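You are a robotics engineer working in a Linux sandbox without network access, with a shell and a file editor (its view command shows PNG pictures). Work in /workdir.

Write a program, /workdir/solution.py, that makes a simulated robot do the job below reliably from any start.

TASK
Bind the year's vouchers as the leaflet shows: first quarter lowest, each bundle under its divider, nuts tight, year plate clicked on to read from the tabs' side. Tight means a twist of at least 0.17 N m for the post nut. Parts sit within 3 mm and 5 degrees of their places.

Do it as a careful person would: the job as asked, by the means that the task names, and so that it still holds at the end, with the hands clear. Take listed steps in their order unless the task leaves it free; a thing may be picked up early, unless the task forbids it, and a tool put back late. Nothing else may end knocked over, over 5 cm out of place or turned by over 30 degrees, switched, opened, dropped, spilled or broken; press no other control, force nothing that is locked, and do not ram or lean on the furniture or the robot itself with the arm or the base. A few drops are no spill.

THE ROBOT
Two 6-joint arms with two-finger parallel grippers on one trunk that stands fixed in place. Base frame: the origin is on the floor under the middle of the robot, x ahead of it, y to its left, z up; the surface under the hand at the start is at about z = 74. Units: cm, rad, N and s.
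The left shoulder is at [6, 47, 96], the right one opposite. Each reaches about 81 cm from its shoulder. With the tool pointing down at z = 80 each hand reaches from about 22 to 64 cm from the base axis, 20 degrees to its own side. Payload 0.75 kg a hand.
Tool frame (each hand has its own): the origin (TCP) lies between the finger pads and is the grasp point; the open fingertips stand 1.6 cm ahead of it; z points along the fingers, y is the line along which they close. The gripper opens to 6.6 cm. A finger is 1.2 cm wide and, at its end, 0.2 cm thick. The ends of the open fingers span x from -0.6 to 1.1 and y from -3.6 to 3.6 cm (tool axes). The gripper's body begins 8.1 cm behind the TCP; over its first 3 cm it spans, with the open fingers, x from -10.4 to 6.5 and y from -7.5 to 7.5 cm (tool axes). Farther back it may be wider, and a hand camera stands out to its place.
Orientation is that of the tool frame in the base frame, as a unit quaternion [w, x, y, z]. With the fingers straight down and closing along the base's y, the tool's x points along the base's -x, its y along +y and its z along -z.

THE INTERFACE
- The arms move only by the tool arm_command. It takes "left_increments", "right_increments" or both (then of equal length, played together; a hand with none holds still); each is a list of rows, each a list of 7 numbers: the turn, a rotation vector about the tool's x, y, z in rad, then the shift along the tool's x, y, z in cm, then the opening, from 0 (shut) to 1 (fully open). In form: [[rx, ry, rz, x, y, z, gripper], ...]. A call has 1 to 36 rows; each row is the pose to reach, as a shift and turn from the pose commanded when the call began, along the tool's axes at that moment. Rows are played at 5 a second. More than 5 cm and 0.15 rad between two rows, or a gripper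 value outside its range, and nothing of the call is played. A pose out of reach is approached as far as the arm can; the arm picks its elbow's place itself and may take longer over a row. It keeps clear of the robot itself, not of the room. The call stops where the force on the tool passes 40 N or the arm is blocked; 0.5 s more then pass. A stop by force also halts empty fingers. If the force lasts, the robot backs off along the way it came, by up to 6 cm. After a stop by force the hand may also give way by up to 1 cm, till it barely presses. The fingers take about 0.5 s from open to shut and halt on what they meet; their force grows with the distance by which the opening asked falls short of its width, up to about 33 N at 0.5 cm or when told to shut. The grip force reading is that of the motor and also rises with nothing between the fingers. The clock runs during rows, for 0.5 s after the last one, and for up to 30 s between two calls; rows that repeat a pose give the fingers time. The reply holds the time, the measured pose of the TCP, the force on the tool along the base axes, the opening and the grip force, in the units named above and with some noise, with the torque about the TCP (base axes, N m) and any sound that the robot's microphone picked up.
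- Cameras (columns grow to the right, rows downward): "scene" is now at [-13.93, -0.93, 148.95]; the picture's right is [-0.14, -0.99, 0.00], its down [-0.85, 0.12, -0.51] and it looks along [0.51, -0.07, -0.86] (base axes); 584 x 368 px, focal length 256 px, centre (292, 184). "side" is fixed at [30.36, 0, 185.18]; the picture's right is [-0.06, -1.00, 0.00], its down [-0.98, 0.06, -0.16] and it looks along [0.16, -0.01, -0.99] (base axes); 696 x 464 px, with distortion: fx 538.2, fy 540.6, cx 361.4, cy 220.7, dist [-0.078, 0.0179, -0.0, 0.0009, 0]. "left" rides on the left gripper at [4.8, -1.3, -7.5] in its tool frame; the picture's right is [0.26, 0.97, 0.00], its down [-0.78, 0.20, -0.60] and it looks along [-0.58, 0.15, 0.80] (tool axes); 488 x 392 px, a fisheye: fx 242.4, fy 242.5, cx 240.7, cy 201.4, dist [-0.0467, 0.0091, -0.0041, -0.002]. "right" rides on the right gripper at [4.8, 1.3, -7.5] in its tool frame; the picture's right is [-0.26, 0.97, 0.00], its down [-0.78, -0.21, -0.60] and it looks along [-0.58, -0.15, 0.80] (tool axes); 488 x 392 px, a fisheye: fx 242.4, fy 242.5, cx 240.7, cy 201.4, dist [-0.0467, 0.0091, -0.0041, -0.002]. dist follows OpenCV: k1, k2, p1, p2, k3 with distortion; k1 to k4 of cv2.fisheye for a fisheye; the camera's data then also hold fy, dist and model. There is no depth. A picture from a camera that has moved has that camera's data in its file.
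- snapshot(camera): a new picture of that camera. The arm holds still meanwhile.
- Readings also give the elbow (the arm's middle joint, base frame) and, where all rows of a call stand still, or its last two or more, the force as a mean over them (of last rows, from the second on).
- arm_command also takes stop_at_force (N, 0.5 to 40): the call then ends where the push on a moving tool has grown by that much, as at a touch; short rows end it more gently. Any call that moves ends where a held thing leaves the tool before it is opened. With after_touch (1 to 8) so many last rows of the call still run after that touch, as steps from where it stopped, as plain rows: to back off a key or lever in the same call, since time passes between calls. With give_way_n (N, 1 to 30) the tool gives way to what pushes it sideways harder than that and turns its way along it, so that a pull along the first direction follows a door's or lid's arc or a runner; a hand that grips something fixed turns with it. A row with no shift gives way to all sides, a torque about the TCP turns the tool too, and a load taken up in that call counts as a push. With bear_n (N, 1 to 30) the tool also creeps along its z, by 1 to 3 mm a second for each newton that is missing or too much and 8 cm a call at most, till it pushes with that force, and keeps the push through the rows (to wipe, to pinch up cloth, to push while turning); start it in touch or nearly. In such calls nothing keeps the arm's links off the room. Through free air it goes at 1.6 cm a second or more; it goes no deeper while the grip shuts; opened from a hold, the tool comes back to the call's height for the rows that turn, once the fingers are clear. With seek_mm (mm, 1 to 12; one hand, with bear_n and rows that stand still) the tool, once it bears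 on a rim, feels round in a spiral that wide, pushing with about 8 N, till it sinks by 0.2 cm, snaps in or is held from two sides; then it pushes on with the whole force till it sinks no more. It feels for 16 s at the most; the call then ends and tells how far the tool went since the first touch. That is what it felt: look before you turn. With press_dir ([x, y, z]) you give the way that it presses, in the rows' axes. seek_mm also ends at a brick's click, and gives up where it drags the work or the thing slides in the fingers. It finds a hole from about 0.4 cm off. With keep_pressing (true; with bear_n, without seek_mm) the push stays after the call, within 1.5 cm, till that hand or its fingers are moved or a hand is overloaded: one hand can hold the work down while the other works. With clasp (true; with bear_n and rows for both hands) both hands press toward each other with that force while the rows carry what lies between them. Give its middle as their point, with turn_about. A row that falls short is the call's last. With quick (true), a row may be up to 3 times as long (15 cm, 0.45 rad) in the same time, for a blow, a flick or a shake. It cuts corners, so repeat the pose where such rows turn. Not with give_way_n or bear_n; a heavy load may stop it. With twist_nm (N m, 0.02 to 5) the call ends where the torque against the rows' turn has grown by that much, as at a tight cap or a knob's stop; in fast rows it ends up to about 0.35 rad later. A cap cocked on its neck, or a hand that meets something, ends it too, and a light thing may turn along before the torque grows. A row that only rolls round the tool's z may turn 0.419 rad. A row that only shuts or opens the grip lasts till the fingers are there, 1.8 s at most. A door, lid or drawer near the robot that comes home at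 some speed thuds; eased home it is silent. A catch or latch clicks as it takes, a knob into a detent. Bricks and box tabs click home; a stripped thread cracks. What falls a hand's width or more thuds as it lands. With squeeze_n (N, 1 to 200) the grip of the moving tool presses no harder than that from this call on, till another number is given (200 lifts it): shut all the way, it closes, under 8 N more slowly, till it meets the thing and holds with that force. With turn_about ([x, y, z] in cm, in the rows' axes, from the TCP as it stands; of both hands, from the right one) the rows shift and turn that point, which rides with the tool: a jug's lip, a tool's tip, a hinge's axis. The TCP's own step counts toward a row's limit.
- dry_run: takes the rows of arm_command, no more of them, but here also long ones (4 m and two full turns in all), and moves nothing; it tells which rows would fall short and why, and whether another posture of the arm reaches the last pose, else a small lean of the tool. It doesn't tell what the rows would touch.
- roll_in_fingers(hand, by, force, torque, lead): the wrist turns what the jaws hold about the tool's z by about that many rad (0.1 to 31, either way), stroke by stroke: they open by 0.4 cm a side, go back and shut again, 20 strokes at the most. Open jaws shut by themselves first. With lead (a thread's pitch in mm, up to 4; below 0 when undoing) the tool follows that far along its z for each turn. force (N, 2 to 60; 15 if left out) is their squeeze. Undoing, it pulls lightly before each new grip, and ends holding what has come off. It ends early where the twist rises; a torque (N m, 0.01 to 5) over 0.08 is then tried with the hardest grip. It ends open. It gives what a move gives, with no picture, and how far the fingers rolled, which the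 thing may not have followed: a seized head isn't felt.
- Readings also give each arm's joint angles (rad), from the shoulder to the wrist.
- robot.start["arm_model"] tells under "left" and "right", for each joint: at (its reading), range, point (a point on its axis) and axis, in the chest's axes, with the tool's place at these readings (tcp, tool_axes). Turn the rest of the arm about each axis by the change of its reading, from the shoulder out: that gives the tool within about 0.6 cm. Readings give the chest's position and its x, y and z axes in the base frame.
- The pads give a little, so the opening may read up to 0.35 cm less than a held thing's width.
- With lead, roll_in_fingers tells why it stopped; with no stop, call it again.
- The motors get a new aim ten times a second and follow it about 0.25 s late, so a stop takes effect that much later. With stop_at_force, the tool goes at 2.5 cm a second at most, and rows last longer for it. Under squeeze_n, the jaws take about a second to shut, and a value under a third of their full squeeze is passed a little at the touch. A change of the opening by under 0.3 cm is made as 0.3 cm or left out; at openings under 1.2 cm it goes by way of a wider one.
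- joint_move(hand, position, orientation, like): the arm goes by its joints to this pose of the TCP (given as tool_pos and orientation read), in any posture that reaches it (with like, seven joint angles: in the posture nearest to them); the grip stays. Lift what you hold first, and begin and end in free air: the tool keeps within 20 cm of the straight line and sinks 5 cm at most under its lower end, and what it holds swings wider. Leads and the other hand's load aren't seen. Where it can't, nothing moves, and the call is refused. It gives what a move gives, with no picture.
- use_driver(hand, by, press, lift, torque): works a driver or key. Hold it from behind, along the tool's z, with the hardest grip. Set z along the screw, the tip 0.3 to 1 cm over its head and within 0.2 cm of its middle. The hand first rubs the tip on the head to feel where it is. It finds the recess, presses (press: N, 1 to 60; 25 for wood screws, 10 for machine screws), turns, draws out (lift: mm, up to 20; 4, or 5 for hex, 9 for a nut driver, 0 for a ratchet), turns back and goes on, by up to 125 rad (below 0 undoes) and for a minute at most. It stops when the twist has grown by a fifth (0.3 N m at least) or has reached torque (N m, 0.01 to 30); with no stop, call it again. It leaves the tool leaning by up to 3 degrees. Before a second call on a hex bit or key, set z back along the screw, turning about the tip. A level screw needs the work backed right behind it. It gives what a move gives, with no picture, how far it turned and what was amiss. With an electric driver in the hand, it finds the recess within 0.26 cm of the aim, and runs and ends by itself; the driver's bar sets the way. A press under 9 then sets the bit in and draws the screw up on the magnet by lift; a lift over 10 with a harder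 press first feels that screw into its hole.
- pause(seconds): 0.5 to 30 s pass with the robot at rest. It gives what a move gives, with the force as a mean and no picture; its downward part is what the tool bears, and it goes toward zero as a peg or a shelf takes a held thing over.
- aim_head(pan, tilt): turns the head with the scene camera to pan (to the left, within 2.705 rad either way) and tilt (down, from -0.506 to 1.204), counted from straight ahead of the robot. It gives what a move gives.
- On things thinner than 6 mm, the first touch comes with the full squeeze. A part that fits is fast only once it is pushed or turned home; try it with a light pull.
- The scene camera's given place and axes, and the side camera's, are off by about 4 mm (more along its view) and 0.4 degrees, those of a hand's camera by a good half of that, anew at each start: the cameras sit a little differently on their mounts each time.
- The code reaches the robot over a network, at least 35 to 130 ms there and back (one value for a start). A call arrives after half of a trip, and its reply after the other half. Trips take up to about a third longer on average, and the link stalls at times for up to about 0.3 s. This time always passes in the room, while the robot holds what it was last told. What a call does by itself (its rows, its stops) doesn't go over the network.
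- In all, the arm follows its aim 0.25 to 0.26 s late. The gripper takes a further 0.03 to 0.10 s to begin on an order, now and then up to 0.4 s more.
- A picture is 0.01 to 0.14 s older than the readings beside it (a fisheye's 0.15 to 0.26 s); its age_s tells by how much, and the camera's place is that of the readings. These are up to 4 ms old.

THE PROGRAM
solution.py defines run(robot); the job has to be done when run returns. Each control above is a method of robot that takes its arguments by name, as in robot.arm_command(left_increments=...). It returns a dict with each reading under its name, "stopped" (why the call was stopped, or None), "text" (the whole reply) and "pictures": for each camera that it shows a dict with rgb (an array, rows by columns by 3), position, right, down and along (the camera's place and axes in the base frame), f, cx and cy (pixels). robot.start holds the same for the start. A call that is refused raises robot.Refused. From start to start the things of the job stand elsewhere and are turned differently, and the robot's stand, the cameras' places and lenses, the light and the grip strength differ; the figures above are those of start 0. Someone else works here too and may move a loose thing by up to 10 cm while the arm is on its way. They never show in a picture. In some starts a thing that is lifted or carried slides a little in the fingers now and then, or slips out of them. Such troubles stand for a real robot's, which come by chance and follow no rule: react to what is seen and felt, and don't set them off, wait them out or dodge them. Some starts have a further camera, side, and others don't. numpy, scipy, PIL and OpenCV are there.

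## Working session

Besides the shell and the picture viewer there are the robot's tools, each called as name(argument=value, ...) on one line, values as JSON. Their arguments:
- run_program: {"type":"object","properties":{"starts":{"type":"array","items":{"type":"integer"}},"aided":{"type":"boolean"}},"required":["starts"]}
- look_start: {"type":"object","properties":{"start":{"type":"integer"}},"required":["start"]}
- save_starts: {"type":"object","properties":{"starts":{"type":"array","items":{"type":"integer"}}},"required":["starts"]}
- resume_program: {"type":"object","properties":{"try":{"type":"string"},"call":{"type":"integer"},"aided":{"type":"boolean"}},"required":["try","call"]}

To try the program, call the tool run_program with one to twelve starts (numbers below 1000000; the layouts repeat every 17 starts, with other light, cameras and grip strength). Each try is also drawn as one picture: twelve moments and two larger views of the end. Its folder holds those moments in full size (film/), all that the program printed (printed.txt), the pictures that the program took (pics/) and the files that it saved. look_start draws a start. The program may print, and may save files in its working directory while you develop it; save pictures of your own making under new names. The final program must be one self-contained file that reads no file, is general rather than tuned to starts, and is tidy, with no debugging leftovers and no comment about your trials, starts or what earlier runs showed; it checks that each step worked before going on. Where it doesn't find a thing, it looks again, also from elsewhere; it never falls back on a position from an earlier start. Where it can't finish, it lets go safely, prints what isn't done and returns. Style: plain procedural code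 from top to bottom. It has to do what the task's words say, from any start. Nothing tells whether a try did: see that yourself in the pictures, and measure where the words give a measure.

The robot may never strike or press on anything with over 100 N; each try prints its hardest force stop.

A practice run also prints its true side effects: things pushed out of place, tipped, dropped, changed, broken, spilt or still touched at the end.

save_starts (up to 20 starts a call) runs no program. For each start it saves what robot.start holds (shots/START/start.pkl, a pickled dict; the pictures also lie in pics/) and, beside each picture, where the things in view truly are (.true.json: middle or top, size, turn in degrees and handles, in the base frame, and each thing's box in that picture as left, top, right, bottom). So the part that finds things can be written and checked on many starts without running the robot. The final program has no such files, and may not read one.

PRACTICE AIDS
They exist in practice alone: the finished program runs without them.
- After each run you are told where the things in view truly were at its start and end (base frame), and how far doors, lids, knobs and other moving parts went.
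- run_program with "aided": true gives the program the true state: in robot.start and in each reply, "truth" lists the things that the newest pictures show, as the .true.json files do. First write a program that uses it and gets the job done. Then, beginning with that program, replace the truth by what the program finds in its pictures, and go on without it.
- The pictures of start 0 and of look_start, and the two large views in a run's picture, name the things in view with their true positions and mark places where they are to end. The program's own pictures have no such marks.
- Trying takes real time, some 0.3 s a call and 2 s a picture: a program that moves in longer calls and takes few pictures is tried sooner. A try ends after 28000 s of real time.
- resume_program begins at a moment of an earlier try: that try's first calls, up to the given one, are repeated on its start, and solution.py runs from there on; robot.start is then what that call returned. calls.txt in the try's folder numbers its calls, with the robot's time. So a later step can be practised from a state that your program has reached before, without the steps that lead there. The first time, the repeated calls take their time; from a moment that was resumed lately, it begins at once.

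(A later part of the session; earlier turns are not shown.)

```bash
cd /workdir && cat src/30_see.py
```

```text
# ---------------------------------------------------------------- pictures

def project(view, points):
    """The pixels at which the fisheye shows these points of its own frame."""
    picture = view["picture"]
    radius = np.hypot(points[..., 0], points[..., 1]) + 1e-9
    angle = np.arctan2(radius, points[..., 2])
    scale = angle * np.polyval([*picture["dist"][3::-1], 1], angle * angle) / radius
    return np.stack([picture["f"] * points[..., 0] * scale + picture["cx"],
                     picture["fy"] * points[..., 1] * scale + picture["cy"]], -1)


def sample(image, pixels):
    pixels = np.clip(pixels, -5, 2000).astype(np.float32)
    return cv2.remap(image, pixels[..., 0], pixels[..., 1], cv2.INTER_LINEAR)


def camera_pose(view):
    return true_pose(view["hand"], view["joints"]) @ ARM[view["hand"]]["mount"]


def plan_view(view, plane, half, scale):
    """The pixels that show a square grid on a plane given in the base frame, with the grid's steps."""
    steps = np.arange(-round(half * scale), round(half * scale) + 1) / scale
    x, y = np.meshgrid(steps, steps)
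    return project(view, apply(inv(camera_pose(view)) @ plane, np.stack([x, y, 0 * x], -1))), steps


def hull_mask(view, pose, corners):
    """The pixels that a convex body covers; the pose is in the camera's frame."""
    corners = apply(pose, corners)
    shares = np.linspace(0, 1, 9)[:, None, None, None]
    pixels = project(view, (corners[:, None] * shares + corners[None] * (1 - shares)).reshape(-1, 3))
    mask = np.zeros(view["picture"]["rgb"].shape[:2], np.uint8)
    return cv2.fillConvexPoly(mask, cv2.convexHull(np.round(pixels).astype(np.int32)), 1)


def hide(view, mask):
    view["open"] = view["open"] * (1 - cv2.dilate(mask, np.ones((5, 5), np.uint8)))


def field_of_view(hand, picture):
    """What the hand's camera sees past its fingers just now."""
    arm = ARM[hand]
    rows, columns = np.indices(picture["rgb"].shape[:2])
    inside = np.hypot(columns - picture["cx"], rows - picture["cy"]) < 247
    view = {"hand": hand, "picture": picture, "joints": arm["joints"].copy(), "gap": arm["gap"],
            "rgb": picture["rgb"].astype(np.float32), "open": inside.astype(np.float32)}
    sections = ((0, 0.25), (1.5, 0.9), (2.9, 1.5), (3.0, 2.3), (4.7, 3.0), (6.5, 3.6), (8, 3.6), (10, 3.6))
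    for side in (1, -1):
        for piece in zip(sections, sections[1:]):
            corners = [(x, side * (arm["gap"] / 2 + y), -back) for back, thick in piece for y in (0.085 * back, thick)
                       for x in (TIP_FAR - 0.36 * back, TIP_NEAR + 0.22 * back)]
            hide(view, hull_mask(view, inv(arm["mount"]), corners))
    return view


def look(hand):
    """Takes a picture with this hand's camera and sorts its pixels by colour."""
    arm = ARM[hand]
    view = field_of_view(hand, ROBOT.snapshot(camera=hand)["pictures"][hand])
    logs = np.log(cv2.GaussianBlur(view["rgb"], (0, 0), 0.7) + 8)
    tones = np.dstack([logs.mean(2), logs[..., 0] - logs[..., 1], logs[..., 2] - logs[..., 1]])
    if len(arm["table colours"]) < 7:
        pixels, _ = plan_view(view, levelled(true_pose(hand), TABLE), 16, 1)
        seen = sample(tones, pixels)[sample(view["open"], pixels) > 0.9]
        arm["table colours"].append(np.median(seen, 0))
    view["tones"] = tones - np.median(arm["table colours"], 0)
    bare = ((norm(view["tones"][..., 1:], axis=2) < 0.06) * view["open"])[::4, ::4]
    shadow = cv2.GaussianBlur(bare * view["tones"][::4, ::4, 0], (0, 0), 9) / (cv2.GaussianBlur(bare, (0, 0), 9) + 0.03)
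    view["tones"][..., 0] -= cv2.resize(shadow, view["open"].shape[::-1])
    scaled = view["tones"] / np.float32([0.25, 0.09, 0.09])
    centres = (np.array(list(PALETTE.values())) / [0.25, 0.09, 0.09]).astype(np.float32)
    odds = scaled @ centres.T - (centres ** 2).sum(1) / 2
    odds = np.exp(odds - odds.max(2, keepdims=True))
    view["shades"] = {name: np.ascontiguousarray(share) for name, share in zip(PALETTE, np.moveaxis(odds / odds.sum(2, keepdims=True), 2, 0))}
    light, red, blue = np.moveaxis(view["tones"], 2, 0)
    view["shades"]["dark"] = cv2.morphologyEx(view["shades"]["maroon"] + view["shades"]["black"], cv2.MORPH_CLOSE, np.ones((9, 9)))
    view["shades"]["finger"] = np.clip(-light - 0.1, 0, 0.8)
    view["shades"]["metal"] = np.clip(np.min([(blue - red - 0.03) / 0.07, (light + 0.7) / 0.2, (0.3 - np.abs(blue)) / 0.05,
                                              (0.16 - np.abs(red)) / 0.05], 0), 0, 1)
    view["shades"]["grey"] = np.maximum(view["shades"]["black"], view["shades"]["metal"] * (light < -0.15))
    return view


# ---------------------------------------------------------------- outlines
# An outline is an array of edge points: place (3), direction (3), outward direction (3), the depth of the
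# side face below it, and the colour inside.

def edge(start, end, outward, shade, depth=0.0, step=0.25):
    start, end = np.array(start, float), np.array(end, float)
    length = norm(end - start)
    along = (end - start) / length
    return np.array([[*(start + along * distance), *along, *outward, depth, SHADES.index(shade)]
                     for distance in np.linspace(0.2, length - 0.2, max(int(length / step), 3))])


def rectangle(x0, x1, y0, y1, shade, depth=0.0, z=0.0, sides="SNWE"):
    ends = {"S": ((x0, y0, z), (x1, y0, z), (0, -1, 0)), "N": ((x0, y1, z), (x1, y1, z), (0, 1, 0)),
            "W": ((x0, y0, z), (x0, y1, z), (-1, 0, 0)), "E": ((x1, y0, z), (x1, y1, z), (1, 0, 0))}
    return np.vstack([edge(*ends[side], shade, depth) for side in sides])


def circle(x, y, z, radius, shade, outward=1, depth=0.0, count=16):
    angles = np.arange(count) * 2 * np.pi / count
    return np.array([[x + radius * c, y + radius * s, z, -s, c, 0, outward * c, outward * s, 0, depth, SHADES.index(shade)]
                     for c, s in zip(np.cos(angles), np.sin(angles))])


def shade_of(name):
    return "white" if "bundle" in name else {"back": "grey", "cover": "maroon", "bar": "metal"}.get(name, name.split()[0])


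def holes_of(name):
    """Where a part has its holes; for the plate, the ends of its socket."""
    if name in NUTS or name == "plate":
        return [(0.0, 0.0)] if name in NUTS else [(-1.0, 0.0), (1.0, 0.0)]
    return [(x, 0.0 if name == "bar" else y) for x, y in POSTS]


def outline(name):
    length, width, thick = SIZE[name]
    x, y, shade, colour = length / 2, width / 2, shade_of(name), name.split()[0]
    holes = [] if name == "back" or "bar" in STACK else holes_of(name)
    parts = [circle(*hole, 0, HOLE_RADIUS, shade, -1, thick * ("divider" in name or name == "bar")) for hole in holes]
    if "bundle" in name:
        parts += [rectangle(-4.3, x, -y, y, shade, thick, sides="SNE"), rectangle(-6.57, -4.32, -y, y, colour, sides="WE"),
                  rectangle(-6.57, -4.32, -y, y, colour, thick, sides="SN")]
    elif "divider" in name:
        body, tab = rectangle(-x, x, -y, y, shade, thick), TAB_X[colour]
        parts += [body[(body[:, 7] > -0.5) | (np.abs(body[:, 0] - tab) > 1.8)],
                  rectangle(tab - 1.5, tab + 1.5, -3.95, -y, shade, thick, sides="S")]
    else:
        parts.append(rectangle(-x, x, -y, y, "dark" if name == "cover" else shade, thick * (name != "bar")))
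    return np.vstack(parts)


def post_outline(post, eye, low):
    """A post's tip, and its flanks from this height up, as seen from a point in the back's frame."""
    parts = [circle(*post, POST_HEIGHT, TIP_RADIUS, "metal", count=20)]
    across, slant = np.cross((0, 0, 1), eye - (*post, 0)), norm(eye[:2] - post) / (eye[2] - POST_HEIGHT)
    for outward in (across / norm(across), -across / norm(across)) if slant > 0.15 else ():
        flank = np.array([*post, 0]) + POST_RADIUS * outward
        neck = flank + (0, 0, POST_HEIGHT - 1.2)
        parts.append(edge(neck, neck + (0, 0, 1.2) - (POST_RADIUS - TIP_RADIUS) * outward, outward, "metal", step=0.15))
        if low < POST_HEIGHT - 2:
            parts.append(edge(flank + (0, 0, low), neck, outward, "metal", step=0.25))
    return np.vstack(parts)


def finger_outline(gap):
    parts = []
    for side in (1, -1):
        far, near = np.array([TIP_FAR, side * gap / 2, 0]), np.array([TIP_NEAR, side * gap / 2, 0])
        back = near + (0, side * 0.231, 0)
        parts += [edge(far, far + 2.6 * np.array([-0.353, side * 0.095, -1]), (-1, -side, 0), "finger", step=0.15),
                  edge(far, near, (0, -side, 0), "finger", step=0.12),
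                  edge(back, back + 1.6 * np.array([0.21, side * 0.405, -1]), (1, 0, 0), "finger", step=0.1)]
    return np.vstack(parts)


def probe(view, pixels, normal, shades, reach):
    """Looks across edge points for the edge: by colour when far off, by contrast when near.

    Returns how far out it lies and how strong it is; the strength is negative where the view is blocked.
    """
    offsets = np.arange(-reach - 2, reach + 2.01, 0.25)
    probes = pixels[:, None] + normal[:, None] * offsets[:, None]
    if reach >= 3:
        share = np.zeros(probes.shape[:2], np.float32)
        for shade in np.unique(shades):
            share[shades == shade] = sample(view["shades"][SHADES[int(shade)]], probes[shades == shade])
        strength = -gaussian_filter1d(share, 4, axis=1, order=1) / 0.02
    else:
        colour = sum(sample(view["rgb"], probes + shift * normal[:, None, ::-1] * [-1, 1]) for shift in (-1, 0, 1)) / 3
        strength = norm(gaussian_filter1d(colour, 2.5, axis=1, order=1), axis=2)
    each = np.arange(len(pixels))
    peak = np.argmax((strength * np.exp(-(offsets / reach / 2) ** 2))[:, 8:-8], 1) + 8
    for _ in range(2):
        peak += (strength[each, peak + 1] > strength[each, peak]) * 1 - (strength[each, peak - 1] > strength[each, peak])
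    a, b, c = (strength[each, peak + shift] for shift in (-1, 0, 1))
    miss = offsets[peak] + 0.25 * np.clip((a - c) / np.minimum(a - 2 * b + c, -1e-9) / 2, -1, 1)
    return miss, np.where(sample(view["open"], probes).min(1) > 0.5, np.abs(b) * (b >= np.maximum(a, c)) * (b > 0), -1)


def traced(view, pose, edges):
    """The outline's pixels, and the direction straight out from each."""
    pixels = project(view, apply(pose, edges[:, :3]))
    along, outward = (project(view, apply(pose, edges[:, :3] + 0.01 * edges[:, i:i + 3])) - pixels for i in (3, 6))
    normal = along[:, ::-1] * [-1, 1]
    return pixels, normal * (np.sign((outward * normal).sum(1)) / norm(normal, axis=1))[:, None]


def find_edges(view, pose, edges, reach):
    """Pairs outline points with edges in the picture. Where a side face shows, its top or its foot will do."""
    tops, shades = edges[:, :3], edges[:, 10]
    pixels, normal = traced(view, pose, edges)
    feet = tops - np.outer(edges[:, 9], (0, 0, 1))
    face = ((project(view, apply(pose, feet)) - pixels) * normal).sum(1)
    blurred = (edges[:, 9] > 0.8) & (face > 0.4) & (face <= 3)
    points = np.where(((face > 0) & ~blurred)[:, None], feet, tops)
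    miss, strength = probe(view, project(view, apply(pose, points)), normal, shades, reach)
    strength[blurred & (reach < 2)] = -1
    if face.max() > 3:
        top_miss, top_strength = probe(view, pixels, normal, shades, reach)
        on_top = (face > 3) & (top_strength > strength)
        if reach >= 3:
            same = np.abs(top_miss - miss - face) < 1.5
            on_top = np.where(same, (face > 3) & (np.abs(top_miss) < np.abs(miss)), on_top)
        points[on_top], miss[on_top], strength[on_top] = tops[on_top], top_miss[on_top], top_strength[on_top]
    found = strength > 1
    return points[found], project(view, apply(pose, points[found])), normal[found], miss[found], (strength >= 0).sum()


def fit(view, pose, edges, reaches, slack):
    """Moves a pose, given in the camera's frame, till the outline lies on the picture's edges.

    The slack tells how far it may be off, in its own axes. Returns the pose, its weight matrix, the share
    of the outline that is in view, and the share of that which was found.
    """
    first, hold = pose, np.diag(0.25 / np.array(slack) ** 2)
    for reach in reaches:
        points, pixels, normal, miss, usable = find_edges(view, pose, edges, reach)
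        if len(miss) < 8:
            return {"pose": first, "weight": np.zeros((6, 6)), "seen": 0.0, "found": 0.0}
        slopes = np.stack([((project(view, apply(pose @ from_vector(1e-4 * unit), points)) - pixels) * normal).sum(1)
                           for unit in np.eye(6)], 1) * 1e4
        step, drift, pull = np.zeros(6), to_vector(inv(first) @ pose), hold * max(reach / 1.5, 1) ** 2
        for _ in range(6):
            trust = 1 / (1 + ((miss - slopes @ step) / max(0.3, reach / 4)) ** 2)
            weight = slopes.T @ (slopes * trust[:, None])
            step = np.linalg.solve(weight + pull, slopes.T @ (trust * miss) - pull @ drift)
        pose = pose @ from_vector(step)
    return {"pose": pose, "weight": 4 * weight, "seen": usable / len(edges),
            "found": (np.abs(miss - slopes @ step) < 0.8).sum() / usable}


def find_mount(views):
    """Finds how the camera truly sits on the hand, from the fingers in its pictures."""
    arm, fits = ARM[views[0]["hand"]], []
    for view in views:
        whole = dict(view, open=np.ones_like(view["open"]))
        fits.append(fit(whole, inv(CAMERA_MOUNT[view["hand"]]), finger_outline(view["gap"]),
                        (16, 10, 6, 4, 3, 1.5, 1.5), (0.004, 0.004, 0.004, 1, 1, 1)))
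    steps = [to_vector(CAMERA_MOUNT[views[0]["hand"]] @ one["pose"]) for one in fits if one["found"] > 0.75]
    if steps:
        arm["mount"] = inv(from_vector(np.median(steps, 0))) @ CAMERA_MOUNT[views[0]["hand"]]


# ---------------------------------------------------------------- finding the flat parts

def patches(name):
    """Where a part shows its colours and where it doesn't, as weighted rectangles."""
    x, y = SIZE[name][0] / 2, SIZE[name][1] / 2
    shade, colour = shade_of(name), name.split()[0]
    if "bundle" in name:
        return [(-4.3, x, -y, y, shade, 0.7), (-6.6, -4.3, -y, y, colour, 0.7), (-x - 1.5, x + 1.5, -y - 1.5, y + 1.5, shade, -0.4),
                (-x - 1.5, x + 1.5, -y - 1.5, y + 1.5, colour, -0.6)]
    body = [(-x, x, -y, y, shade, 1.4), (-x - 1.2, x + 1.2, -y - 1.2, y + 1.2, shade, -0.75)]
    return body + ([(TAB_X[colour] - 1.5, TAB_X[colour] + 1.5, -3.9, -y, shade, 0.15)] if "divider" in name else [])


def rough_places(view, names, centre, half, yaws):
    """For each part, the two best matches of its colours around this point, with their scores."""
    scale, rim = 3, 9
    pixels, steps = plan_view(view, flat(*centre), half + rim, scale)
    x, y = np.meshgrid(steps + centre[0], steps + centre[1])
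    on_table = sample(view["open"], pixels) * (x > 19) * (x < 86)
    plans = {shade: sample(view["shades"][shade], pixels) * on_table.astype(np.float32)
             for shade in {patch[4] for name in names for patch in patches(name)}}
    size, count, middle = len(steps), len(steps) - 2 * rim * scale, (len(steps) - 1) / 2
< truncated lines 273-295 >
... = sample(view["open"], pixels)
    return (sample(view["shades"][shade], pixels) * shown).sum() / max(shown.sum(), 12)


def post_contrast(view, pose, low=0.5):
    """How much the posts stand out from what is behind them; the pose is in the camera's frame."""
    contrasts = []
    for post in POSTS:
        across = np.cross((0, 0, 1), inv(pose)[:3, 3] - (*post, 0))
        points = np.array([[(*post, z) + shift * across / norm(across) for shift in (-0.6, 0, 0.6)]
                           for z in np.linspace(low, POST_HEIGHT - 0.2, 30)])
        pixels = project(view, apply(pose, points))
        shown, colours = sample(view["open"], pixels).min(1) > 0.5, sample(view["rgb"], pixels)
        contrasts.append(np.median(norm(colours[:, ::2] - colours[:, 1:2], axis=2).min(1)[shown]) if shown.sum() > 9 else np.nan)
    return np.mean(contrasts)


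def right_way_round(view, name, pose):
    """Tells a part's sides apart by its posts, stud, tab or holes. None if the picture can't.

    For a part that lies upside down the pose is a mirrored one.
    """
    pose = pose if np.linalg.det(pose) > 0 else pose @ MIRROR
    ways = [pose, pose @ flat(yaw=np.pi), pose @ MIRROR, pose @ flat(yaw=np.pi) @ MIRROR][:4 if name in STRAYS else 2]
    if name in STACK or name == "back" and name in PLACE:
        votes = [2 * np.cos(yaw_of(inv(PLACE["back"]) @ camera_pose(view) @ way)) for way in ways[:2]]
    elif name == "back":
        votes = [post_contrast(view, way) / 6 for way in ways[:2]]
    elif name == "cover":
        votes = [2 - 2 * share_of(view, way, (-0.9, 0.9, STUD_Y - 0.3, STUD_Y + 0.3), "maroon", 0.5) for way in ways[:2]]
        votes += [2 - 2 * max(votes)] * (name in STRAYS)
    elif "divider" in name:
        votes = [2 * share_of(view, way, patches(name)[2][:4], shade_of(name)) for way in ways]
    elif "bundle" in name and name in STRAYS:
        ways = ways[::2]
        votes = [4 * max(hole_depth(view, way @ flat(*hole), 0.65) for hole in POSTS) for way in ways]
    elif name == "bar":
        votes = [max(hole_depth(view, pose @ flat(*hole), 0.65) for hole in holes_of(name)) / 0.3, 0]
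    else:
        return pose
    DBG[:] = votes
    return ways[int(np.argmax(votes))] if max(votes) > max(1, 2 * sorted(votes)[-2]) and np.isfinite(votes).all() else None


def hole_depth(view, pose, radius):
    """How much darker or redder a spot is than the ring round it; the pose is in the camera's frame."""
    spot, ring = (project(view, apply(pose, circle(0, 0, 0, r, "metal")[None, :, :3])) for r in (0.18, radius))
    change = np.median(sample(view["tones"], ring)[0], 0) - sample(view["tones"], spot)[0].mean(0)
    return (change[0] + change[2] - change[1]) * (sample(view["open"], spot).min() > 0.5)


def fit_part(view, name, guess, either_way=False, slack=LOOSE):
    """Fits a flat part from a guess in the camera's frame. Returns the sighting, or None if it isn't there."""
    edges, fits, guess = outline(name), [], guess @ MIRROR if name in FLIPPED else guess
    for roll, stiff in ((0, LEVEL), (0, slack), (0.08, LEVEL[:5] + (5,)), (-0.08, LEVEL[:5] + (5,)))[:1 if slack == LEVEL else 4]:
        pose = fit(view, guess @ frame(turn(0, roll)), edges, (10, 6, 4, 3, 2.5), stiff)["pose"]
        pose = right_way_round(view, name, pose) if either_way else pose
        if pose is not None:
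            fits.append(fit(view, pose, edges, (4, 3, 2.5, 1.5, 1.25)[2 * (stiff == LEVEL and not fits):], slack))
            if fits[-1]["found"] > 0.9 or fits[-1]["seen"] < 0.3:
                break
    best = max(fits, key=lambda one: one["found"], default=None)
    if best is None or best["seen"] < 0.45 or best["found"] < (0.62 if name == "bar" and slack != LEVEL else 0.72):
        return None
    best["colour"] = min(share_of(view, best["pose"], bounds, shade) for *bounds, shade, weight in patches(name) if weight > 0.5)
    if best["colour"] < 0.4:
        return None
    flipped = np.linalg.det(best["pose"]) < 0
    return dict(best, pose=best["pose"] @ MIRROR if flipped else best["pose"], flipped=flipped,
                hand=view["hand"], joints=view["joints"], name=name)


def seen_pose(sighting):
    return camera_pose(sighting) @ sighting["pose"]


def resting_height(name):
    """How high a part's top lies at the start."""
    return (TABLE if "bundle" in name or name in ("back", "plate", *NUTS) else REST) + SIZE[name][2]


def search(view, tops, centre, half):
    """Sightings of those flat parts that the picture shows; for each, the height of its top is given."""
    camera, plane, sightings = camera_pose(view), np.mean(list(tops.values())), {}
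    for name, matches in rough_places(view, list(tops), (*centre, plane), half, np.radians(np.arange(0, 360, 10))).items():
        for score, guess in matches:
            eye = camera[:3, 3]
            guess[:3, 3] = eye + (guess[:3, 3] - eye) * (eye[2] - tops[name]) / (eye[2] - plane)
            sighting = score > 0.3 and fit_part(view, name, inv(camera) @ guess, True, LEVEL if name == "bar" else LOOSE)
            if sighting and tilt_of(seen_pose(sighting)) < 0.3 and abs(seen_pose(sighting)[2, 3] - plane) < 4:
                sightings[name] = sighting
                break
    return sightings


def tumbled_places(view, name, centre, half):
    """The poses, level or not, in which a part's colours best match the picture: random ones, bettered step by step."""
    (x, y, _), thick, random = np.array(SIZE[name]) / 2, SIZE[name][2], np.random.default_rng(0)
    colours = [view["shades"][shade] for *_, shade, weight in patches(name) if weight > 0.5]
    inside = np.array([(u, v, 0) for u in np.linspace(0.4 - x, x - 0.4, 11) for v in np.linspace(0.3 - y, y - 0.3, 4)])
    band = inside[:, 0] < -4.3
    ring = rectangle(-x - 0.4, x + 0.4, -y - 0.4, y + 0.4, "metal")[::4, :3]
    ring = np.vstack([ring, ring - (0, 0, thick)])
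    image = np.dstack([colours[0], colours[-1], sum(colours)]) * view["open"][..., None] + 0.3 * (1 - view["open"][..., None])
    camera = inv(camera_pose(view))

    def rate(states):
        rotations = Rotation.from_euler("ZYX", np.clip(states[:, 3:], (-99, -1.1, -1.5), (99, 1.1, 1.5))).as_matrix()
        places = np.c_[states[:, :2], TABLE + np.clip(np.abs(states[:, 2]), 0, 8) + np.abs(rotations[:, 2]) @ (x, y, thick)]
        points = np.vstack([inside, ring]) @ (camera[:3, :3] @ rotations).transpose(0, 2, 1) + apply(camera, places)[:, None]
        shares = sample(image, project(view, points))
        within, around = shares[:, :len(inside)], shares[:, len(inside):, 2].reshape(len(states), 2, -1).min(1)
        return np.where(band, within[..., 1], within[..., 0]) @ ((1 + band) / (1 + band).sum()) - 0.8 * around.mean(1), rotations, places

    free = (1, 1, 1, 1, 1, name != "bar")
    states = np.c_[centre + random.uniform(-half, half, (12000, 2)), random.normal(0, (2.5, 9, 0.15, 0.5), (12000, 4))] * free
    states = states[np.argsort(-rate(states)[0])[:30]]
    for spread in np.geomspace(1, 0.08, 16):
        trials = states[:, None] + spread * random.normal(0, (1.2, 1.2, 1.5, 0.2, 0.15, 0.35), (30, 50, 6)) * np.outer(np.arange(50) > 0, free)
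        states = trials[np.arange(30), rate(trials.reshape(-1, 6))[0].reshape(30, 50).argmax(1)]
    poses = []
    for score, rotation, place in sorted(zip(*rate(states)), key=lambda one: -one[0]):
        if score > 0.4 and all(apart(frame(rotation, place), other)[0] + 5 * apart(frame(rotation, place), other)[1] > 1.5 for other in poses):
            poses.append(frame(rotation, place))
    return poses[:5]


def hunt(view, name, centre, half):
    """The sighting of a flat part that has fallen, or None."""
    sightings = [fit_part(view, name, inv(camera_pose(view)) @ guess, True, NARROW if name == "bar" else LOOSE)
                 for guess in tumbled_places(view, name, centre, half)]
    sightings = [one for one in sightings if one and one["found"] > (0.75 if name == "bar" else 0.84) and one["colour"] > 0.6
                 and apply(seen_pose(one), corners_of(name))[:, 2].min() > TABLE - 1]
    return max(sightings, key=lambda one: one["found"] * one["seen"] ** 0.3, default=None)


def find_posts(view, guess, posts, low):
    """The back's pose from these posts, which show from this height up, if they are within 6 mm of the guess."""
    pose, steps = inv(camera_pose(view)) @ guess, np.linspace(-0.6, 0.6, 41)
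    logs = np.log(cv2.GaussianBlur(view["rgb"], (0, 0), 0.6) + 20)
    hues = 120 * (2.5 * logs - 1.5 * logs.mean(2, keepdims=True))
    slopes = [cv2.Scharr(hues, cv2.CV_32F, *order) / 32 for order in ((1, 0), (0, 1))]
    outlines, scores = [post_outline(post, inv(pose)[:3, 3], low) for post in posts], []
    for edges in outlines:
        normal = traced(view, pose, edges)[1]
        shifts = np.array([(x, y, 0) for x in steps for y in steps])
        pixels = project(view, apply(pose, edges[:, :3] + shifts[:, None]))
        shown = sample(view["open"], pixels)
        if shown[len(shifts) // 2, :20].mean() < 0.7:
            return None
        across, along = (norm(sample(slopes[0], pixels) * way[:, :1] + sample(slopes[1], pixels) * way[:, 1:], axis=2)
                         for way in (normal, normal[:, ::-1] * [-1, 1]))
        clarity = np.maximum(across - along, 0)
        scores.append(((clarity / (clarity + 6) * shown).sum(1) / np.maximum(shown.sum(1), 0.7 * len(edges))).reshape(41, 41))
    scores = [cv2.dilate(score, np.ones((3, 1))) / 2 + score / 2 - 0.1 * (steps[:, None] ** 2 + steps ** 2) for score in scores]
    both = scores[0][:, :, None] + scores[-1][:, None] - 0.8 * np.maximum(np.abs(steps[:, None] - steps) - 0.1, 0) ** 2 - 0.2 * (steps[:, None] - steps) ** 2
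    i, first, second = np.unravel_index(np.argmax(both), both.shape)
    change = flat(steps[i], POSTS[0][1] + (steps[first] + steps[second]) / 2, 0, (steps[second] - steps[first]) / 7) @ flat(y=-POSTS[0][1])
    result = fit(view, pose @ change, np.vstack(outlines), (1.25, 1.25), (0.001, 0.001, 0.01 if len(posts) > 1 else 0.001, 0.05, 0.05, 0.05))
    DBG[:] = [both.max() / 2, min(scores[0][i, first], scores[-1][i, second]), result["found"], result["seen"]]
    return levelled(camera_pose(view) @ result["pose"]) if min(scores[0][i, first], scores[-1][i, second]) > 0.3 else None


def find_stud(view, guess):
    """The cover's pose from its stud, a grey block on the red, if that is within 3 cm of the guess."""
    camera, top, scale = camera_pose(view), guess @ flat(0, STUD_Y, STUD_HEIGHT), 20
    eye, matches = apply(inv(top), camera[:3, 3]), []
    corners = np.array([(x, y) for x in (-STUD[0], STUD[0]) for y in (-STUD[1], STUD[1])])
    corners = np.vstack([corners, eye[:2] + (corners - eye[:2]) * eye[2] / (eye[2] + STUD_HEIGHT)])
    hull = cv2.convexHull(np.round(16 * scale * (corners + (1.9, 1.1))).astype(np.int32))
    pattern = cv2.fillConvexPoly(np.zeros((45, 77), np.uint8), hull, 255, cv2.LINE_AA, 4).astype(np.float32)
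    for yaw in np.arange(-0.24, 0.25, 0.04):
        pixels, steps = plan_view(view, top @ flat(yaw=yaw), 5.5, scale)
        grey = -np.clip(sample(view["tones"][..., 1], pixels), 0.05, 0.3)
        _, best, _, (j, i) = cv2.minMaxLoc(cv2.matchTemplate(grey, pattern, cv2.TM_CCOEFF_NORMED))
        matches.append((best - 0.2 * abs(yaw), top @ flat(yaw=yaw) @ flat(steps[j + 38], steps[i + 22])))
    score, top = max(matches, key=lambda match: match[0])
    edges = np.vstack([rectangle(-STUD[0], STUD[0], -STUD[1], STUD[1], "metal", STUD_HEIGHT)] * 3)
    result = fit(view, inv(camera) @ top, edges, (2, 1.5, 1.25), (0.001, 0.001, 0.02, 0.1, 0.1, 0.005))
    DBG[:] = [score, result["found"], result["seen"], *(10 * to_vector(inv(top) @ camera @ result["pose"])[3:5])]
    if score < 0.7 or result["found"] < 0.4 or result["seen"] < 0.6:
        return None
    return levelled(camera @ result["pose"] @ flat(0, -STUD_Y, -STUD_HEIGHT))


# ---------------------------------------------------------------- calibration

def calibrate(rounds=2):
    """Adjusts each arm's joint offsets and footing, and the marks, till all sightings agree."""
    size = 24 + 4 * len(MARKS)
    leeway = [0.02, 0.015, 0.015, 0.05, 0.04, 0.06, 0.008, 0.008, 1e-4, 0.4, 0.4, 0.5] * 2
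    for mark in MARKS:
        leeway += [3, 30, 30, mark["height leeway"]]
    hold = 1 / np.array(leeway) ** 2
    for left in range(rounds - 1, -1, -1):
        state = np.r_[ARM["left"]["errors"], ARM["right"]["errors"],
                      np.ravel([[0, 0, 0, mark["pose"][2, 3] - mark["height"]] for mark in MARKS])]
        normal, gradient = np.diag(hold), hold * state
        for index, mark in enumerate(MARKS):
            place = mark["pose"][:3, 3]
            for sighting in mark["sightings"]:
                hand = sighting["hand"]
                tips, pivots, axes = chain(hand, sighting["joints"] + ARM[hand]["errors"][:6])
                miss = to_vector(inv(mark["pose"]) @ base_error(hand) @ tips @ ARM[hand]["mount"] @ sighting["pose"])
                axes, pivots = np.vstack([axes, np.eye(3)]), np.vstack([pivots, [SHOULDER[hand]] * 3])
                slopes = np.vstack([np.c_[axes, np.cross(axes, place - pivots)], np.eye(6)[3:]]).T
                slopes = np.c_[np.kron(np.eye(2), mark["pose"][:3, :3].T) @ slopes, -np.eye(6)[:, 2:]]
                weight = sighting["certainty"] / (1 + miss @ sighting["certainty"] @ miss / (12 * 4 ** max(left - 1, 0)))
                slots = np.r_[12 * HANDS.index(hand) + np.arange(12), 24 + 4 * index + np.arange(4)]
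                normal[np.ix_(slots, slots)] += slopes.T @ weight @ slopes
                gradient[slots] += slopes.T @ weight @ miss
        step = -np.linalg.solve(normal, gradient)
        for index, hand in enumerate(HANDS):
            ARM[hand]["errors"] = ARM[hand]["errors"] + step[12 * index:12 * index + 12]
        for mark, (yaw, x, y, z) in zip(MARKS, step[24:size].reshape(-1, 4)):
            mark["pose"] = mark["pose"] @ flat(x, y, z, yaw)


def add_sighting(sighting, tolerance=0.25, height=None):
    """Files a sighting of a level part under its mark, or under a new one if the part has moved."""
    pose = seen_pose(sighting)
    floor = np.diag([0.006 if "divider" in sighting["name"] else 0.003, 0.002, 0.001, 0.02, 0.02, 0.03]) ** 2
    sighting["certainty"] = inv(inv(sighting["weight"] + 1e-3 * np.eye(6)) + floor)
    marks = [mark for mark in MARKS if mark["name"] == sighting["name"] and mark["current"]]
    if not marks or apart(marks[0]["pose"], levelled(pose))[0] > tolerance or apart(marks[0]["pose"], levelled(pose))[1] > tolerance / 8:
        forget_mark(sighting["name"])
        marks = [{"name": sighting["name"], "pose": levelled(pose, height), "sightings": [], "current": True,
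                  "height": height or pose[2, 3], "height leeway": 0.05 if height else 1.0}]
        MARKS.append(marks[0])
    marks[0]["sightings"].append(sighting)


def forget_mark(name):
    for mark in MARKS:
        mark["current"] &= mark["name"] != name
```

```bash
cd /workdir && sed -n 268,298p src/30_see.py; cat src/35_small.py src/40_survey.py
```

```text
    x, y = np.meshgrid(steps + centre[0], steps + centre[1])
    on_table = sample(view["open"], pixels) * (x > 19) * (x < 86)
    plans = {shade: sample(view["shades"][shade], pixels) * on_table.astype(np.float32)
             for shade in {patch[4] for name in names for patch in patches(name)}}
    size, count, middle = len(steps), len(steps) - 2 * rim * scale, (len(steps) - 1) / 2
    matches = {name: [] for name in names}
    for yaw in yaws:
        spin = cv2.getRotationMatrix2D((middle, middle), np.degrees(yaw), 1)
        sums = {shade: cv2.integral(cv2.warpAffine(plan, spin, (size, size)), sdepth=cv2.CV_32F) for shade, plan in plans.items()}
        for name in names:
            score = 0
            for *bounds, shade, weight in patches(name):
                j0, j1, i0, i1 = (int((bound + rim) * scale + 1) for bound in bounds)
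                total = sums[shade][i1:i1 + count] - sums[shade][i0:i0 + count]
                score = score + (total[:, j1:j1 + count] - total[:, j0:j0 + count]) * (weight / (i1 - i0) / (j1 - j0))
            _, best, _, (j, i) = cv2.minMaxLoc(score)
            matches[name].append((best, flat(*centre, yaw) @ flat(steps[j + rim * scale], steps[i + rim * scale])))
    for name in names:
        ranked = sorted(matches[name], key=lambda match: -match[0])
        matches[name] = ranked[:1] + [match for match in ranked if apart(match[1], ranked[0][1])[0] > 4][:1]
    return matches


def share_of(view, pose, bounds, shade, z=0.0):
    """How much of this rectangle has the colour, as far as it is in view; the pose is in the camera's frame."""
    x, y = np.meshgrid(np.linspace(*bounds[:2], 14)[1:-1], np.linspace(*bounds[2:], 10)[1:-1])
    pixels = project(view, apply(pose, np.stack([x, y, 0 * x + z], -1)))
    shown = sample(view["open"], pixels)
    return (sample(view["shades"][shade], pixels) * shown).sum() / max(shown.sum(), 12)



# ---------------------------------------------------------------- finding the nuts and the plate

def lettering(scale, blur):
    """The plate's face at so many pixels to the cm, rows along y, with the places of its pixels."""
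    face = np.ones((171, 401), np.float32)
    for digit, x in YEAR:
        cv2.polylines(face, [np.round((np.array(DIGITS[digit]) + (x + 2, 0.85)) * 100).astype(np.int32)], False, 0, 19)
    x, y = np.meshgrid(np.arange(-int(2 * scale), int(2 * scale) + 1) / scale, np.arange(-int(0.8 * scale), int(0.8 * scale) + 1) / scale)
    return sample(cv2.GaussianBlur(face, (0, 0), 100 * blur), np.dstack([x + 2, y + 0.85]) * 100), np.dstack([x, y, 0 * x])


def fit_plate(view, pose, slack=LEVEL):
    """Lays the lettering on the picture; poses are in the camera's frame. Returns the pose and the likeness."""
    grey, pixel = cv2.GaussianBlur(view["rgb"].mean(2), (0, 0), 0.5), norm(pose[:3, 3]) / view["picture"]["f"]
    face, points = lettering(14, np.hypot(0.03, pixel))
    x, y = np.meshgrid(*(np.arange(-(size // 2) - 12, size // 2 + 13) / 14 for size in face.shape[::-1]))
    score = cv2.matchTemplate(sample(grey, project(view, apply(pose, np.dstack([x, y, 0 * x])))), face, cv2.TM_CCOEFF_NORMED)
    pose = first = pose @ flat(*(np.array(cv2.minMaxLoc(score)[3]) - 12) / 14)
    hold, likeness = np.diag(0.25 / np.array(slack) ** 2), 0.0
    for _ in range(10):
        shown = sample(view["open"], project(view, apply(pose, points))) > 0.9
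        if shown.mean() < 0.3:
            return first, 0.0
        values, *moved = (sample(grey, project(view, apply(pose @ from_vector(step), points)))[shown]
                          for step in np.vstack([np.zeros(6), np.diag([0.03] * 3 + [0.05] * 3), -np.diag([0.03] * 3 + [0.05] * 3)]))
        slopes = (np.array(moved[:6]) - moved[6:]).T / ([0.06] * 3 + [0.1] * 3) * face[shown].std() / (values.std() + 1)
        terms = np.c_[slopes, values, np.ones(shown.sum()), points[shown][:, 0] * values]
        normal, drift = terms.T @ terms, np.r_[hold @ to_vector(inv(first) @ pose), 0, 0, 0]
        normal[:6, :6] += hold
        step = np.linalg.lstsq(normal, terms.T @ face[shown] - drift, rcond=None)[0]
        pose, likeness = pose @ from_vector(np.clip(step[:6], -0.15, 0.15)), np.corrcoef(values, face[shown])[0, 1]
    return pose, likeness


def find_plate(view, centre, half, z):
    """The plate's pose near this point and height, or None."""
    scale, camera = 7, camera_pose(view)
    pixels, steps = plan_view(view, flat(*centre, z), half + 2.5, scale)
    grey = sample(cv2.GaussianBlur(view["rgb"].mean(2), (0, 0), 0.6), pixels)
    plain = (norm(view["tones"][..., 1:], axis=2) < 0.11) * view["open"]
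    plain = cv2.blur(sample(plain.astype(np.float32), pixels), (13, 13))
    face, matches, middle = lettering(scale, 0.11)[0], [], (len(steps) - 1) / 2
    for yaw in np.radians(np.arange(0, 360, 9)):
        spin = cv2.getRotationMatrix2D((middle, middle), np.degrees(yaw), 1)
        score = cv2.matchTemplate(cv2.warpAffine(grey, spin, grey.shape), face, cv2.TM_CCOEFF_NORMED)
        i0, j0 = face.shape[0] // 2, face.shape[1] // 2
        _, best, _, (j, i) = cv2.minMaxLoc(score * (cv2.warpAffine(plain, spin, grey.shape)[i0:-i0, j0:-j0] > 0.4))
        matches.append((best, flat(*centre, z, yaw) @ flat(steps[j + j0], steps[i + i0])))
    slack = LEVEL if z < REST else (0.03, 0.03, 2, 10, 10, 0.4)
    fits = [fit_plate(view, inv(camera) @ guess, slack) for score, guess in sorted(matches, key=lambda match: -match[0])[:5] if score > 0.4]
    pose, likeness = max(fits, key=lambda one: one[1], default=(None, 0))
    return levelled(camera @ pose) if likeness > 0.8 else None


def fit_nut(view, pose, slack=LEVEL):
    """Fits a nut's rim and hole; poses are in the camera's frame."""
    edges = np.vstack([circle(0, 0, 0, 1.22, "metal", count=32), circle(0, 0, 0, 0.36, "metal", -1)])
    result = fit(view, pose, edges, (2.9, 2.5, 2, 1.5, 1.25), (slack[0], slack[1], 0.001, *slack[3:]))
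    return dict(result, found=result["found"] * (result["seen"] > 0.3))


def find_nuts(view, centre, half, z):
    """The poses of the nuts that lie free near this point and height."""
    scale, camera = 7, camera_pose(view)
    pixels, steps = plan_view(view, flat(*centre, z), half + 2.5, scale)
    light, red, blue = np.moveaxis(sample(view["tones"], pixels), 2, 0)
    radii = np.hypot(*np.mgrid[-17:18, -17:18]) / scale

    def mean(image, inner, outer):
        ring = ((radii >= inner) & (radii < outer)).astype(np.float32)
        return cv2.filter2D(image.astype(np.float32), -1, ring / ring.sum())

    hole = mean(light, 0.55, 1.1) - mean(light, 0, 0.3)
    sheen = mean(blue - red, 0.45, 1.1) - mean(blue - red, 1.5, 2.4)
    free = (mean(np.hypot(red, blue) < 0.1, 1.5, 2.4) > 0.55 - (z > REST + 2)) * (mean(np.hypot(red, blue) < 0.3, 0.5, 1.1) > 0.9)
    score = np.minimum(hole / 0.12, sheen / 0.03) * free * (mean(sample(view["open"], pixels), 0, 1.3) > 0.9)
    score, nuts = score * (hole > 0) * np.clip(hole, 0, 1) ** 0.5 * (score > 1), []
    for _ in range(3):
        _, best, _, (j, i) = cv2.minMaxLoc(score)
        nut = best > 0 and fit_nut(view, inv(camera) @ flat(centre[0] + steps[j], centre[1] + steps[i], z))
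        if nut and nut["found"] > 0.5 and hole_depth(view, nut["pose"], 0.85) > 0.2:
            nuts.append(levelled(camera @ nut["pose"]))
        cv2.circle(score, (j, i), 2 * scale, 0, -1)
    return nuts


# ---------------------------------------------------------------- keeping track of the parts

def seat(name):
    """Where a part belongs, in the back's frame."""
    if name in NUTS:
        return flat(*POSTS[NUTS.index(name)], seat("bar")[2, 3] + SIZE[name][2])
    if name == "plate":
        return flat(0, STUD_Y, seat("cover")[2, 3] + SIZE[name][2])
    layers = LAYERS[:LAYERS.index(name) + 1] if name in LAYERS else []
    return flat(0, POSTS[0][1] * (name == "bar"), sum(SIZE[layer][2] for layer in layers))


def stack_height():
    return sum(SIZE[name][2] for name in STACK if name in LAYERS)


def corners_of(name, margin=0.0):
    length, width, thick = SIZE[name]
    low, side = -3.95 if "divider" in name else -width / 2, -1 if name in FLIPPED else 1
    return np.array([(x, side * y, z) for x in (-length / 2 - margin, length / 2 + margin) for y in (low - margin, width / 2 + margin)
                     for z in (0, -thick)])


def covers(name, point, margin):
    corners, local = corners_of(name, margin), apply(inv(PLACE[name]), point)
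    return (corners.min(0)[:2] < local[:2]).all() and (local[:2] < corners.max(0)[:2]).all()


def on_binder(name):
    """Whether a nut or the plate was last seen on its peg."""
    offset = (PLACE[name] - PLACE["back"] @ seat(name))[:3, 3] if name in PLACE else np.ones(3)
    return norm(offset[:2]) < 0.4 and abs(offset[2]) < (1.2 if name in NUTS else 0.42)


def loose_nuts(view, centre, half):
    """The nuts that the picture shows on the table or the cover, without the holes and letters of other parts."""
    others = [name for name in PLACE if name not in NUTS and name not in STACK]
    nuts = [pose for pose in find_nuts(view, centre, half, TABLE + 1.3) if not any(covers(name, pose[:3, 3], 0.2) for name in others)]
    if "cover" in STACK:
        cover = PLACE["back"] @ seat("cover")
        nuts += [pose for pose in find_nuts(view, cover[:2, 3], 7, cover[2, 3] + 1.3) if covers("back", pose[:3, 3], 0)
                 and norm(apply(inv(cover), pose[:3, 3])[:2] - POSTS, axis=1).min() > 1.2]
    return nuts


def middle_of(view):
    camera = camera_pose(view)
    return camera[:2, 3] + 12 * camera[:2, 2]


def lookout(hand, radius, bearing, z, twist, lean):
    bearing, twist = -SIDE[hand] * bearing, -SIDE[hand] * twist
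    place = SHOULDER[hand] + radius * turn(2, bearing)[:, 0]
    return flat(place[0], place[1], z) @ pointing_down(bearing + twist, lean)


def use(hand):
    """Gets the other hand out of the way."""
    park(HANDS[1 - HANDS.index(hand)])


def find_leaflet(picture):
    """The middle of the foot of the white board that stands behind the work."""
    x, y = np.meshgrid(np.arange(58, 98, 0.5), np.arange(-58, 58, 0.5), indexing="ij")
    rays = (np.dstack([x, y, 0 * x + TABLE]) - picture["position"]) @ np.transpose([picture[axis] for axis in ("right", "down", "along")])
    logs = np.log(8 + sample(picture["rgb"].astype(np.float32), rays[..., :2] / rays[..., 2:] * picture["f"] + (picture["cx"], picture["cy"])))
    blue, light = logs[..., 2] - logs[..., 0], logs.mean(2)
    white = np.clip((blue - np.median(blue[:20])) / 0.15, 0, 1) * (light > np.median(light[:20]) - 0.4)
    pattern = np.full((20, int(2 * LEAFLET_WIDTH) + 16), -0.7, np.float32)
    pattern[8:, 8:-8] = 1
    _, _, _, (j, i) = cv2.minMaxLoc(cv2.matchTemplate(white, pattern, cv2.TM_CCORR))
    return x[i + 8, 0], y[0, j + pattern.shape[1] // 2]


def survey():
    """Looks over the table with the head and each hand, calibrates the arms and notes where things are."""
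    for hand in HANDS:
        park(hand)
    ROBOT.aim_head(pan=0.0, tilt=0.8)
    LEAFLET[:] = find_leaflet(ROBOT.snapshot(camera="scene")["pictures"]["scene"])
    nuts, tops = [], {name: resting_height(name) for name in ["back"] + LAYERS[:-1]}
    for hand in HANDS:
        views = []
        for spot in LOOKOUTS:
            use(hand)
            travel(hand, lookout(hand, *spot))
            views.append(look(hand))
        find_mount(views)
        for view in views:
            for name, sighting in search(view, tops, middle_of(view), 22).items():
                add_sighting(sighting, 6, tops[name])
            calibrate(4)
        calibrate(6)
        for mark in sorted(MARKS, key=lambda mark: len(mark["sightings"])):
            PLACE[mark["name"]] = mark["pose"]
        for view in views:
            for name in {"bar", "plate"} - set(PLACE):
                if (pose := sight(view, name, middle_of(view), 20)) is not None:
                    PLACE[name] = pose
        nuts += [pose for view in views for pose in loose_nuts(view, middle_of(view), 18)]
    for name in NUTS:
        nuts = [pose for pose in nuts if not any(covers(other, pose[:3, 3], 0.5) for other in PLACE)]
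        if nuts:
            PLACE[name] = max(nuts, key=lambda pose: sum(apart(pose, other)[0] < 1.5 for other in nuts))
    for name in set(tops) - set(PLACE):
        locate(name)
    RESTS.extend(at_height(PLACE[name], REST) for name in tops if PLACE[name][2, 3] - SIZE[name][2] > REST - 0.4)


def sight_flat(view, name, guess, centre, half):
    """A flat part's pose, at the guess or else around the centre. None if the picture doesn't show it."""
    camera = camera_pose(view)
    sighting = fit_part(view, name, inv(camera) @ guess, name != "bar", LEVEL if name == "bar" else LOOSE)
    for top in (guess[2, 3], TABLE + SIZE[name][2])[:1 + (name == "bar")]:
        sighting = sighting or search(view, {name: top}, centre, half).get(name)
    if name in STRAYS and (sighting is None or sighting["found"] < 0.9):
        sighting = max(filter(None, (sighting, hunt(view, name, centre, half))), key=lambda one: one["found"], default=None)
    if sighting is None:
        return None
    (FLIPPED.add if sighting["flipped"] else FLIPPED.discard)(name)
    pose = seen_pose(sighting)
    if tilt_of(pose) > 0.04:
        level = fit_part(view, name, inv(camera) @ levelled(pose, guess[2, 3]), slack=LEVEL[:5] + (0.3,))
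        margin = 0.3 if name == "back" else 0.02 if name in STRAYS else 0.08
        return levelled(seen_pose(level)) if level and level["found"] > sighting["found"] - margin else pose
    if name not in STRAYS | {"bar"} and sighting["found"] > 0.85:
        add_sighting(sighting)
        calibrate()
    return levelled(seen_pose(sighting))


def posts_fit(view, back):
    """Whether this pose of the back puts the posts where they were, or else where the picture shows them."""
    tips = [(*post, POST_HEIGHT) for post in POSTS]
    if norm(apply(back, tips) - apply(PLACE["back"], tips), axis=1).max() < 0.6 or "bar" in STACK:
        return True
    return find_posts(view, back, POSTS, stack_height() + 1.5) is not None


def sight(view, name, centre=None, half=14):
    """Where the picture shows a resting part, at its last place or around the centre. None if it doesn't."""
    last = PLACE[name] if name in PLACE else flat(*centre, resting_height(name))
    centre = last[:2, 3] if centre is None else centre
    if name == "plate":
        pose = find_plate(view, centre, half, resting_height(name))
        if pose is None and "cover" in STACK:
            pose = find_plate(view, PLACE["back"][:2, 3], 7, (PLACE["back"] @ seat(name))[2, 3] + 0.25)
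        return pose
    if name in NUTS:
        twins = [PLACE[other] for other in NUTS if other != name and other in PLACE and other not in STACK]
        nuts = [pose for pose in loose_nuts(view, centre, half) if all(norm((pose - twin)[:2, 3]) > 1.5 for twin in twins)]
        return min(nuts, key=lambda pose: apart(pose, last)[0], default=None)
    if name == "back" and STACK:
        top = [layer for layer in STACK if layer in LAYERS[:-1]][-1]
        pose = sight_flat(view, top, last @ seat(top), centre, half)
        back = None if pose is None else levelled(pose @ inv(seat(top)), last[2, 3])
        return back if back is not None and posts_fit(view, back) else None
    return sight_flat(view, name, last, centre, half)


def overlook(hand, point, z):
    """A pose from which the hand's camera looks down on this point."""
    bearing = np.arctan2(*(point - SHOULDER[hand][:2])[::-1])
    return within_reach(hand, flat(*point, z, bearing) @ flat(x=-1.5) @ pointing_down())


def locate(name, hint=None):
    """Looks for a part: first where it was last, then over the whole table, nearest places first."""
    hint = (PLACE[name] if name in PLACE else PLACE.get(hint, flat(50)))[:2, 3]
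    points = [np.array([x, y]) for x in (29, 46, 63) for y in range(-56, 57, 14)]
    for point in [hint] + sorted(points, key=lambda point: norm(point - hint)):
        hand = "left" if point[1] > 0 else "right"
        use(hand)
        rise(hand)
        set_grip(hand, FULL_OPENING)
        travel(hand, overlook(hand, point, 88))
        view = look(hand)
        if (pose := sight(view, name, middle_of(view), 18)) is not None:
            PLACE[name] = pose
            return
        STRAYS.update({name} & set(PLACE))
    raise Trouble(f"the {name} is nowhere to be seen")
```

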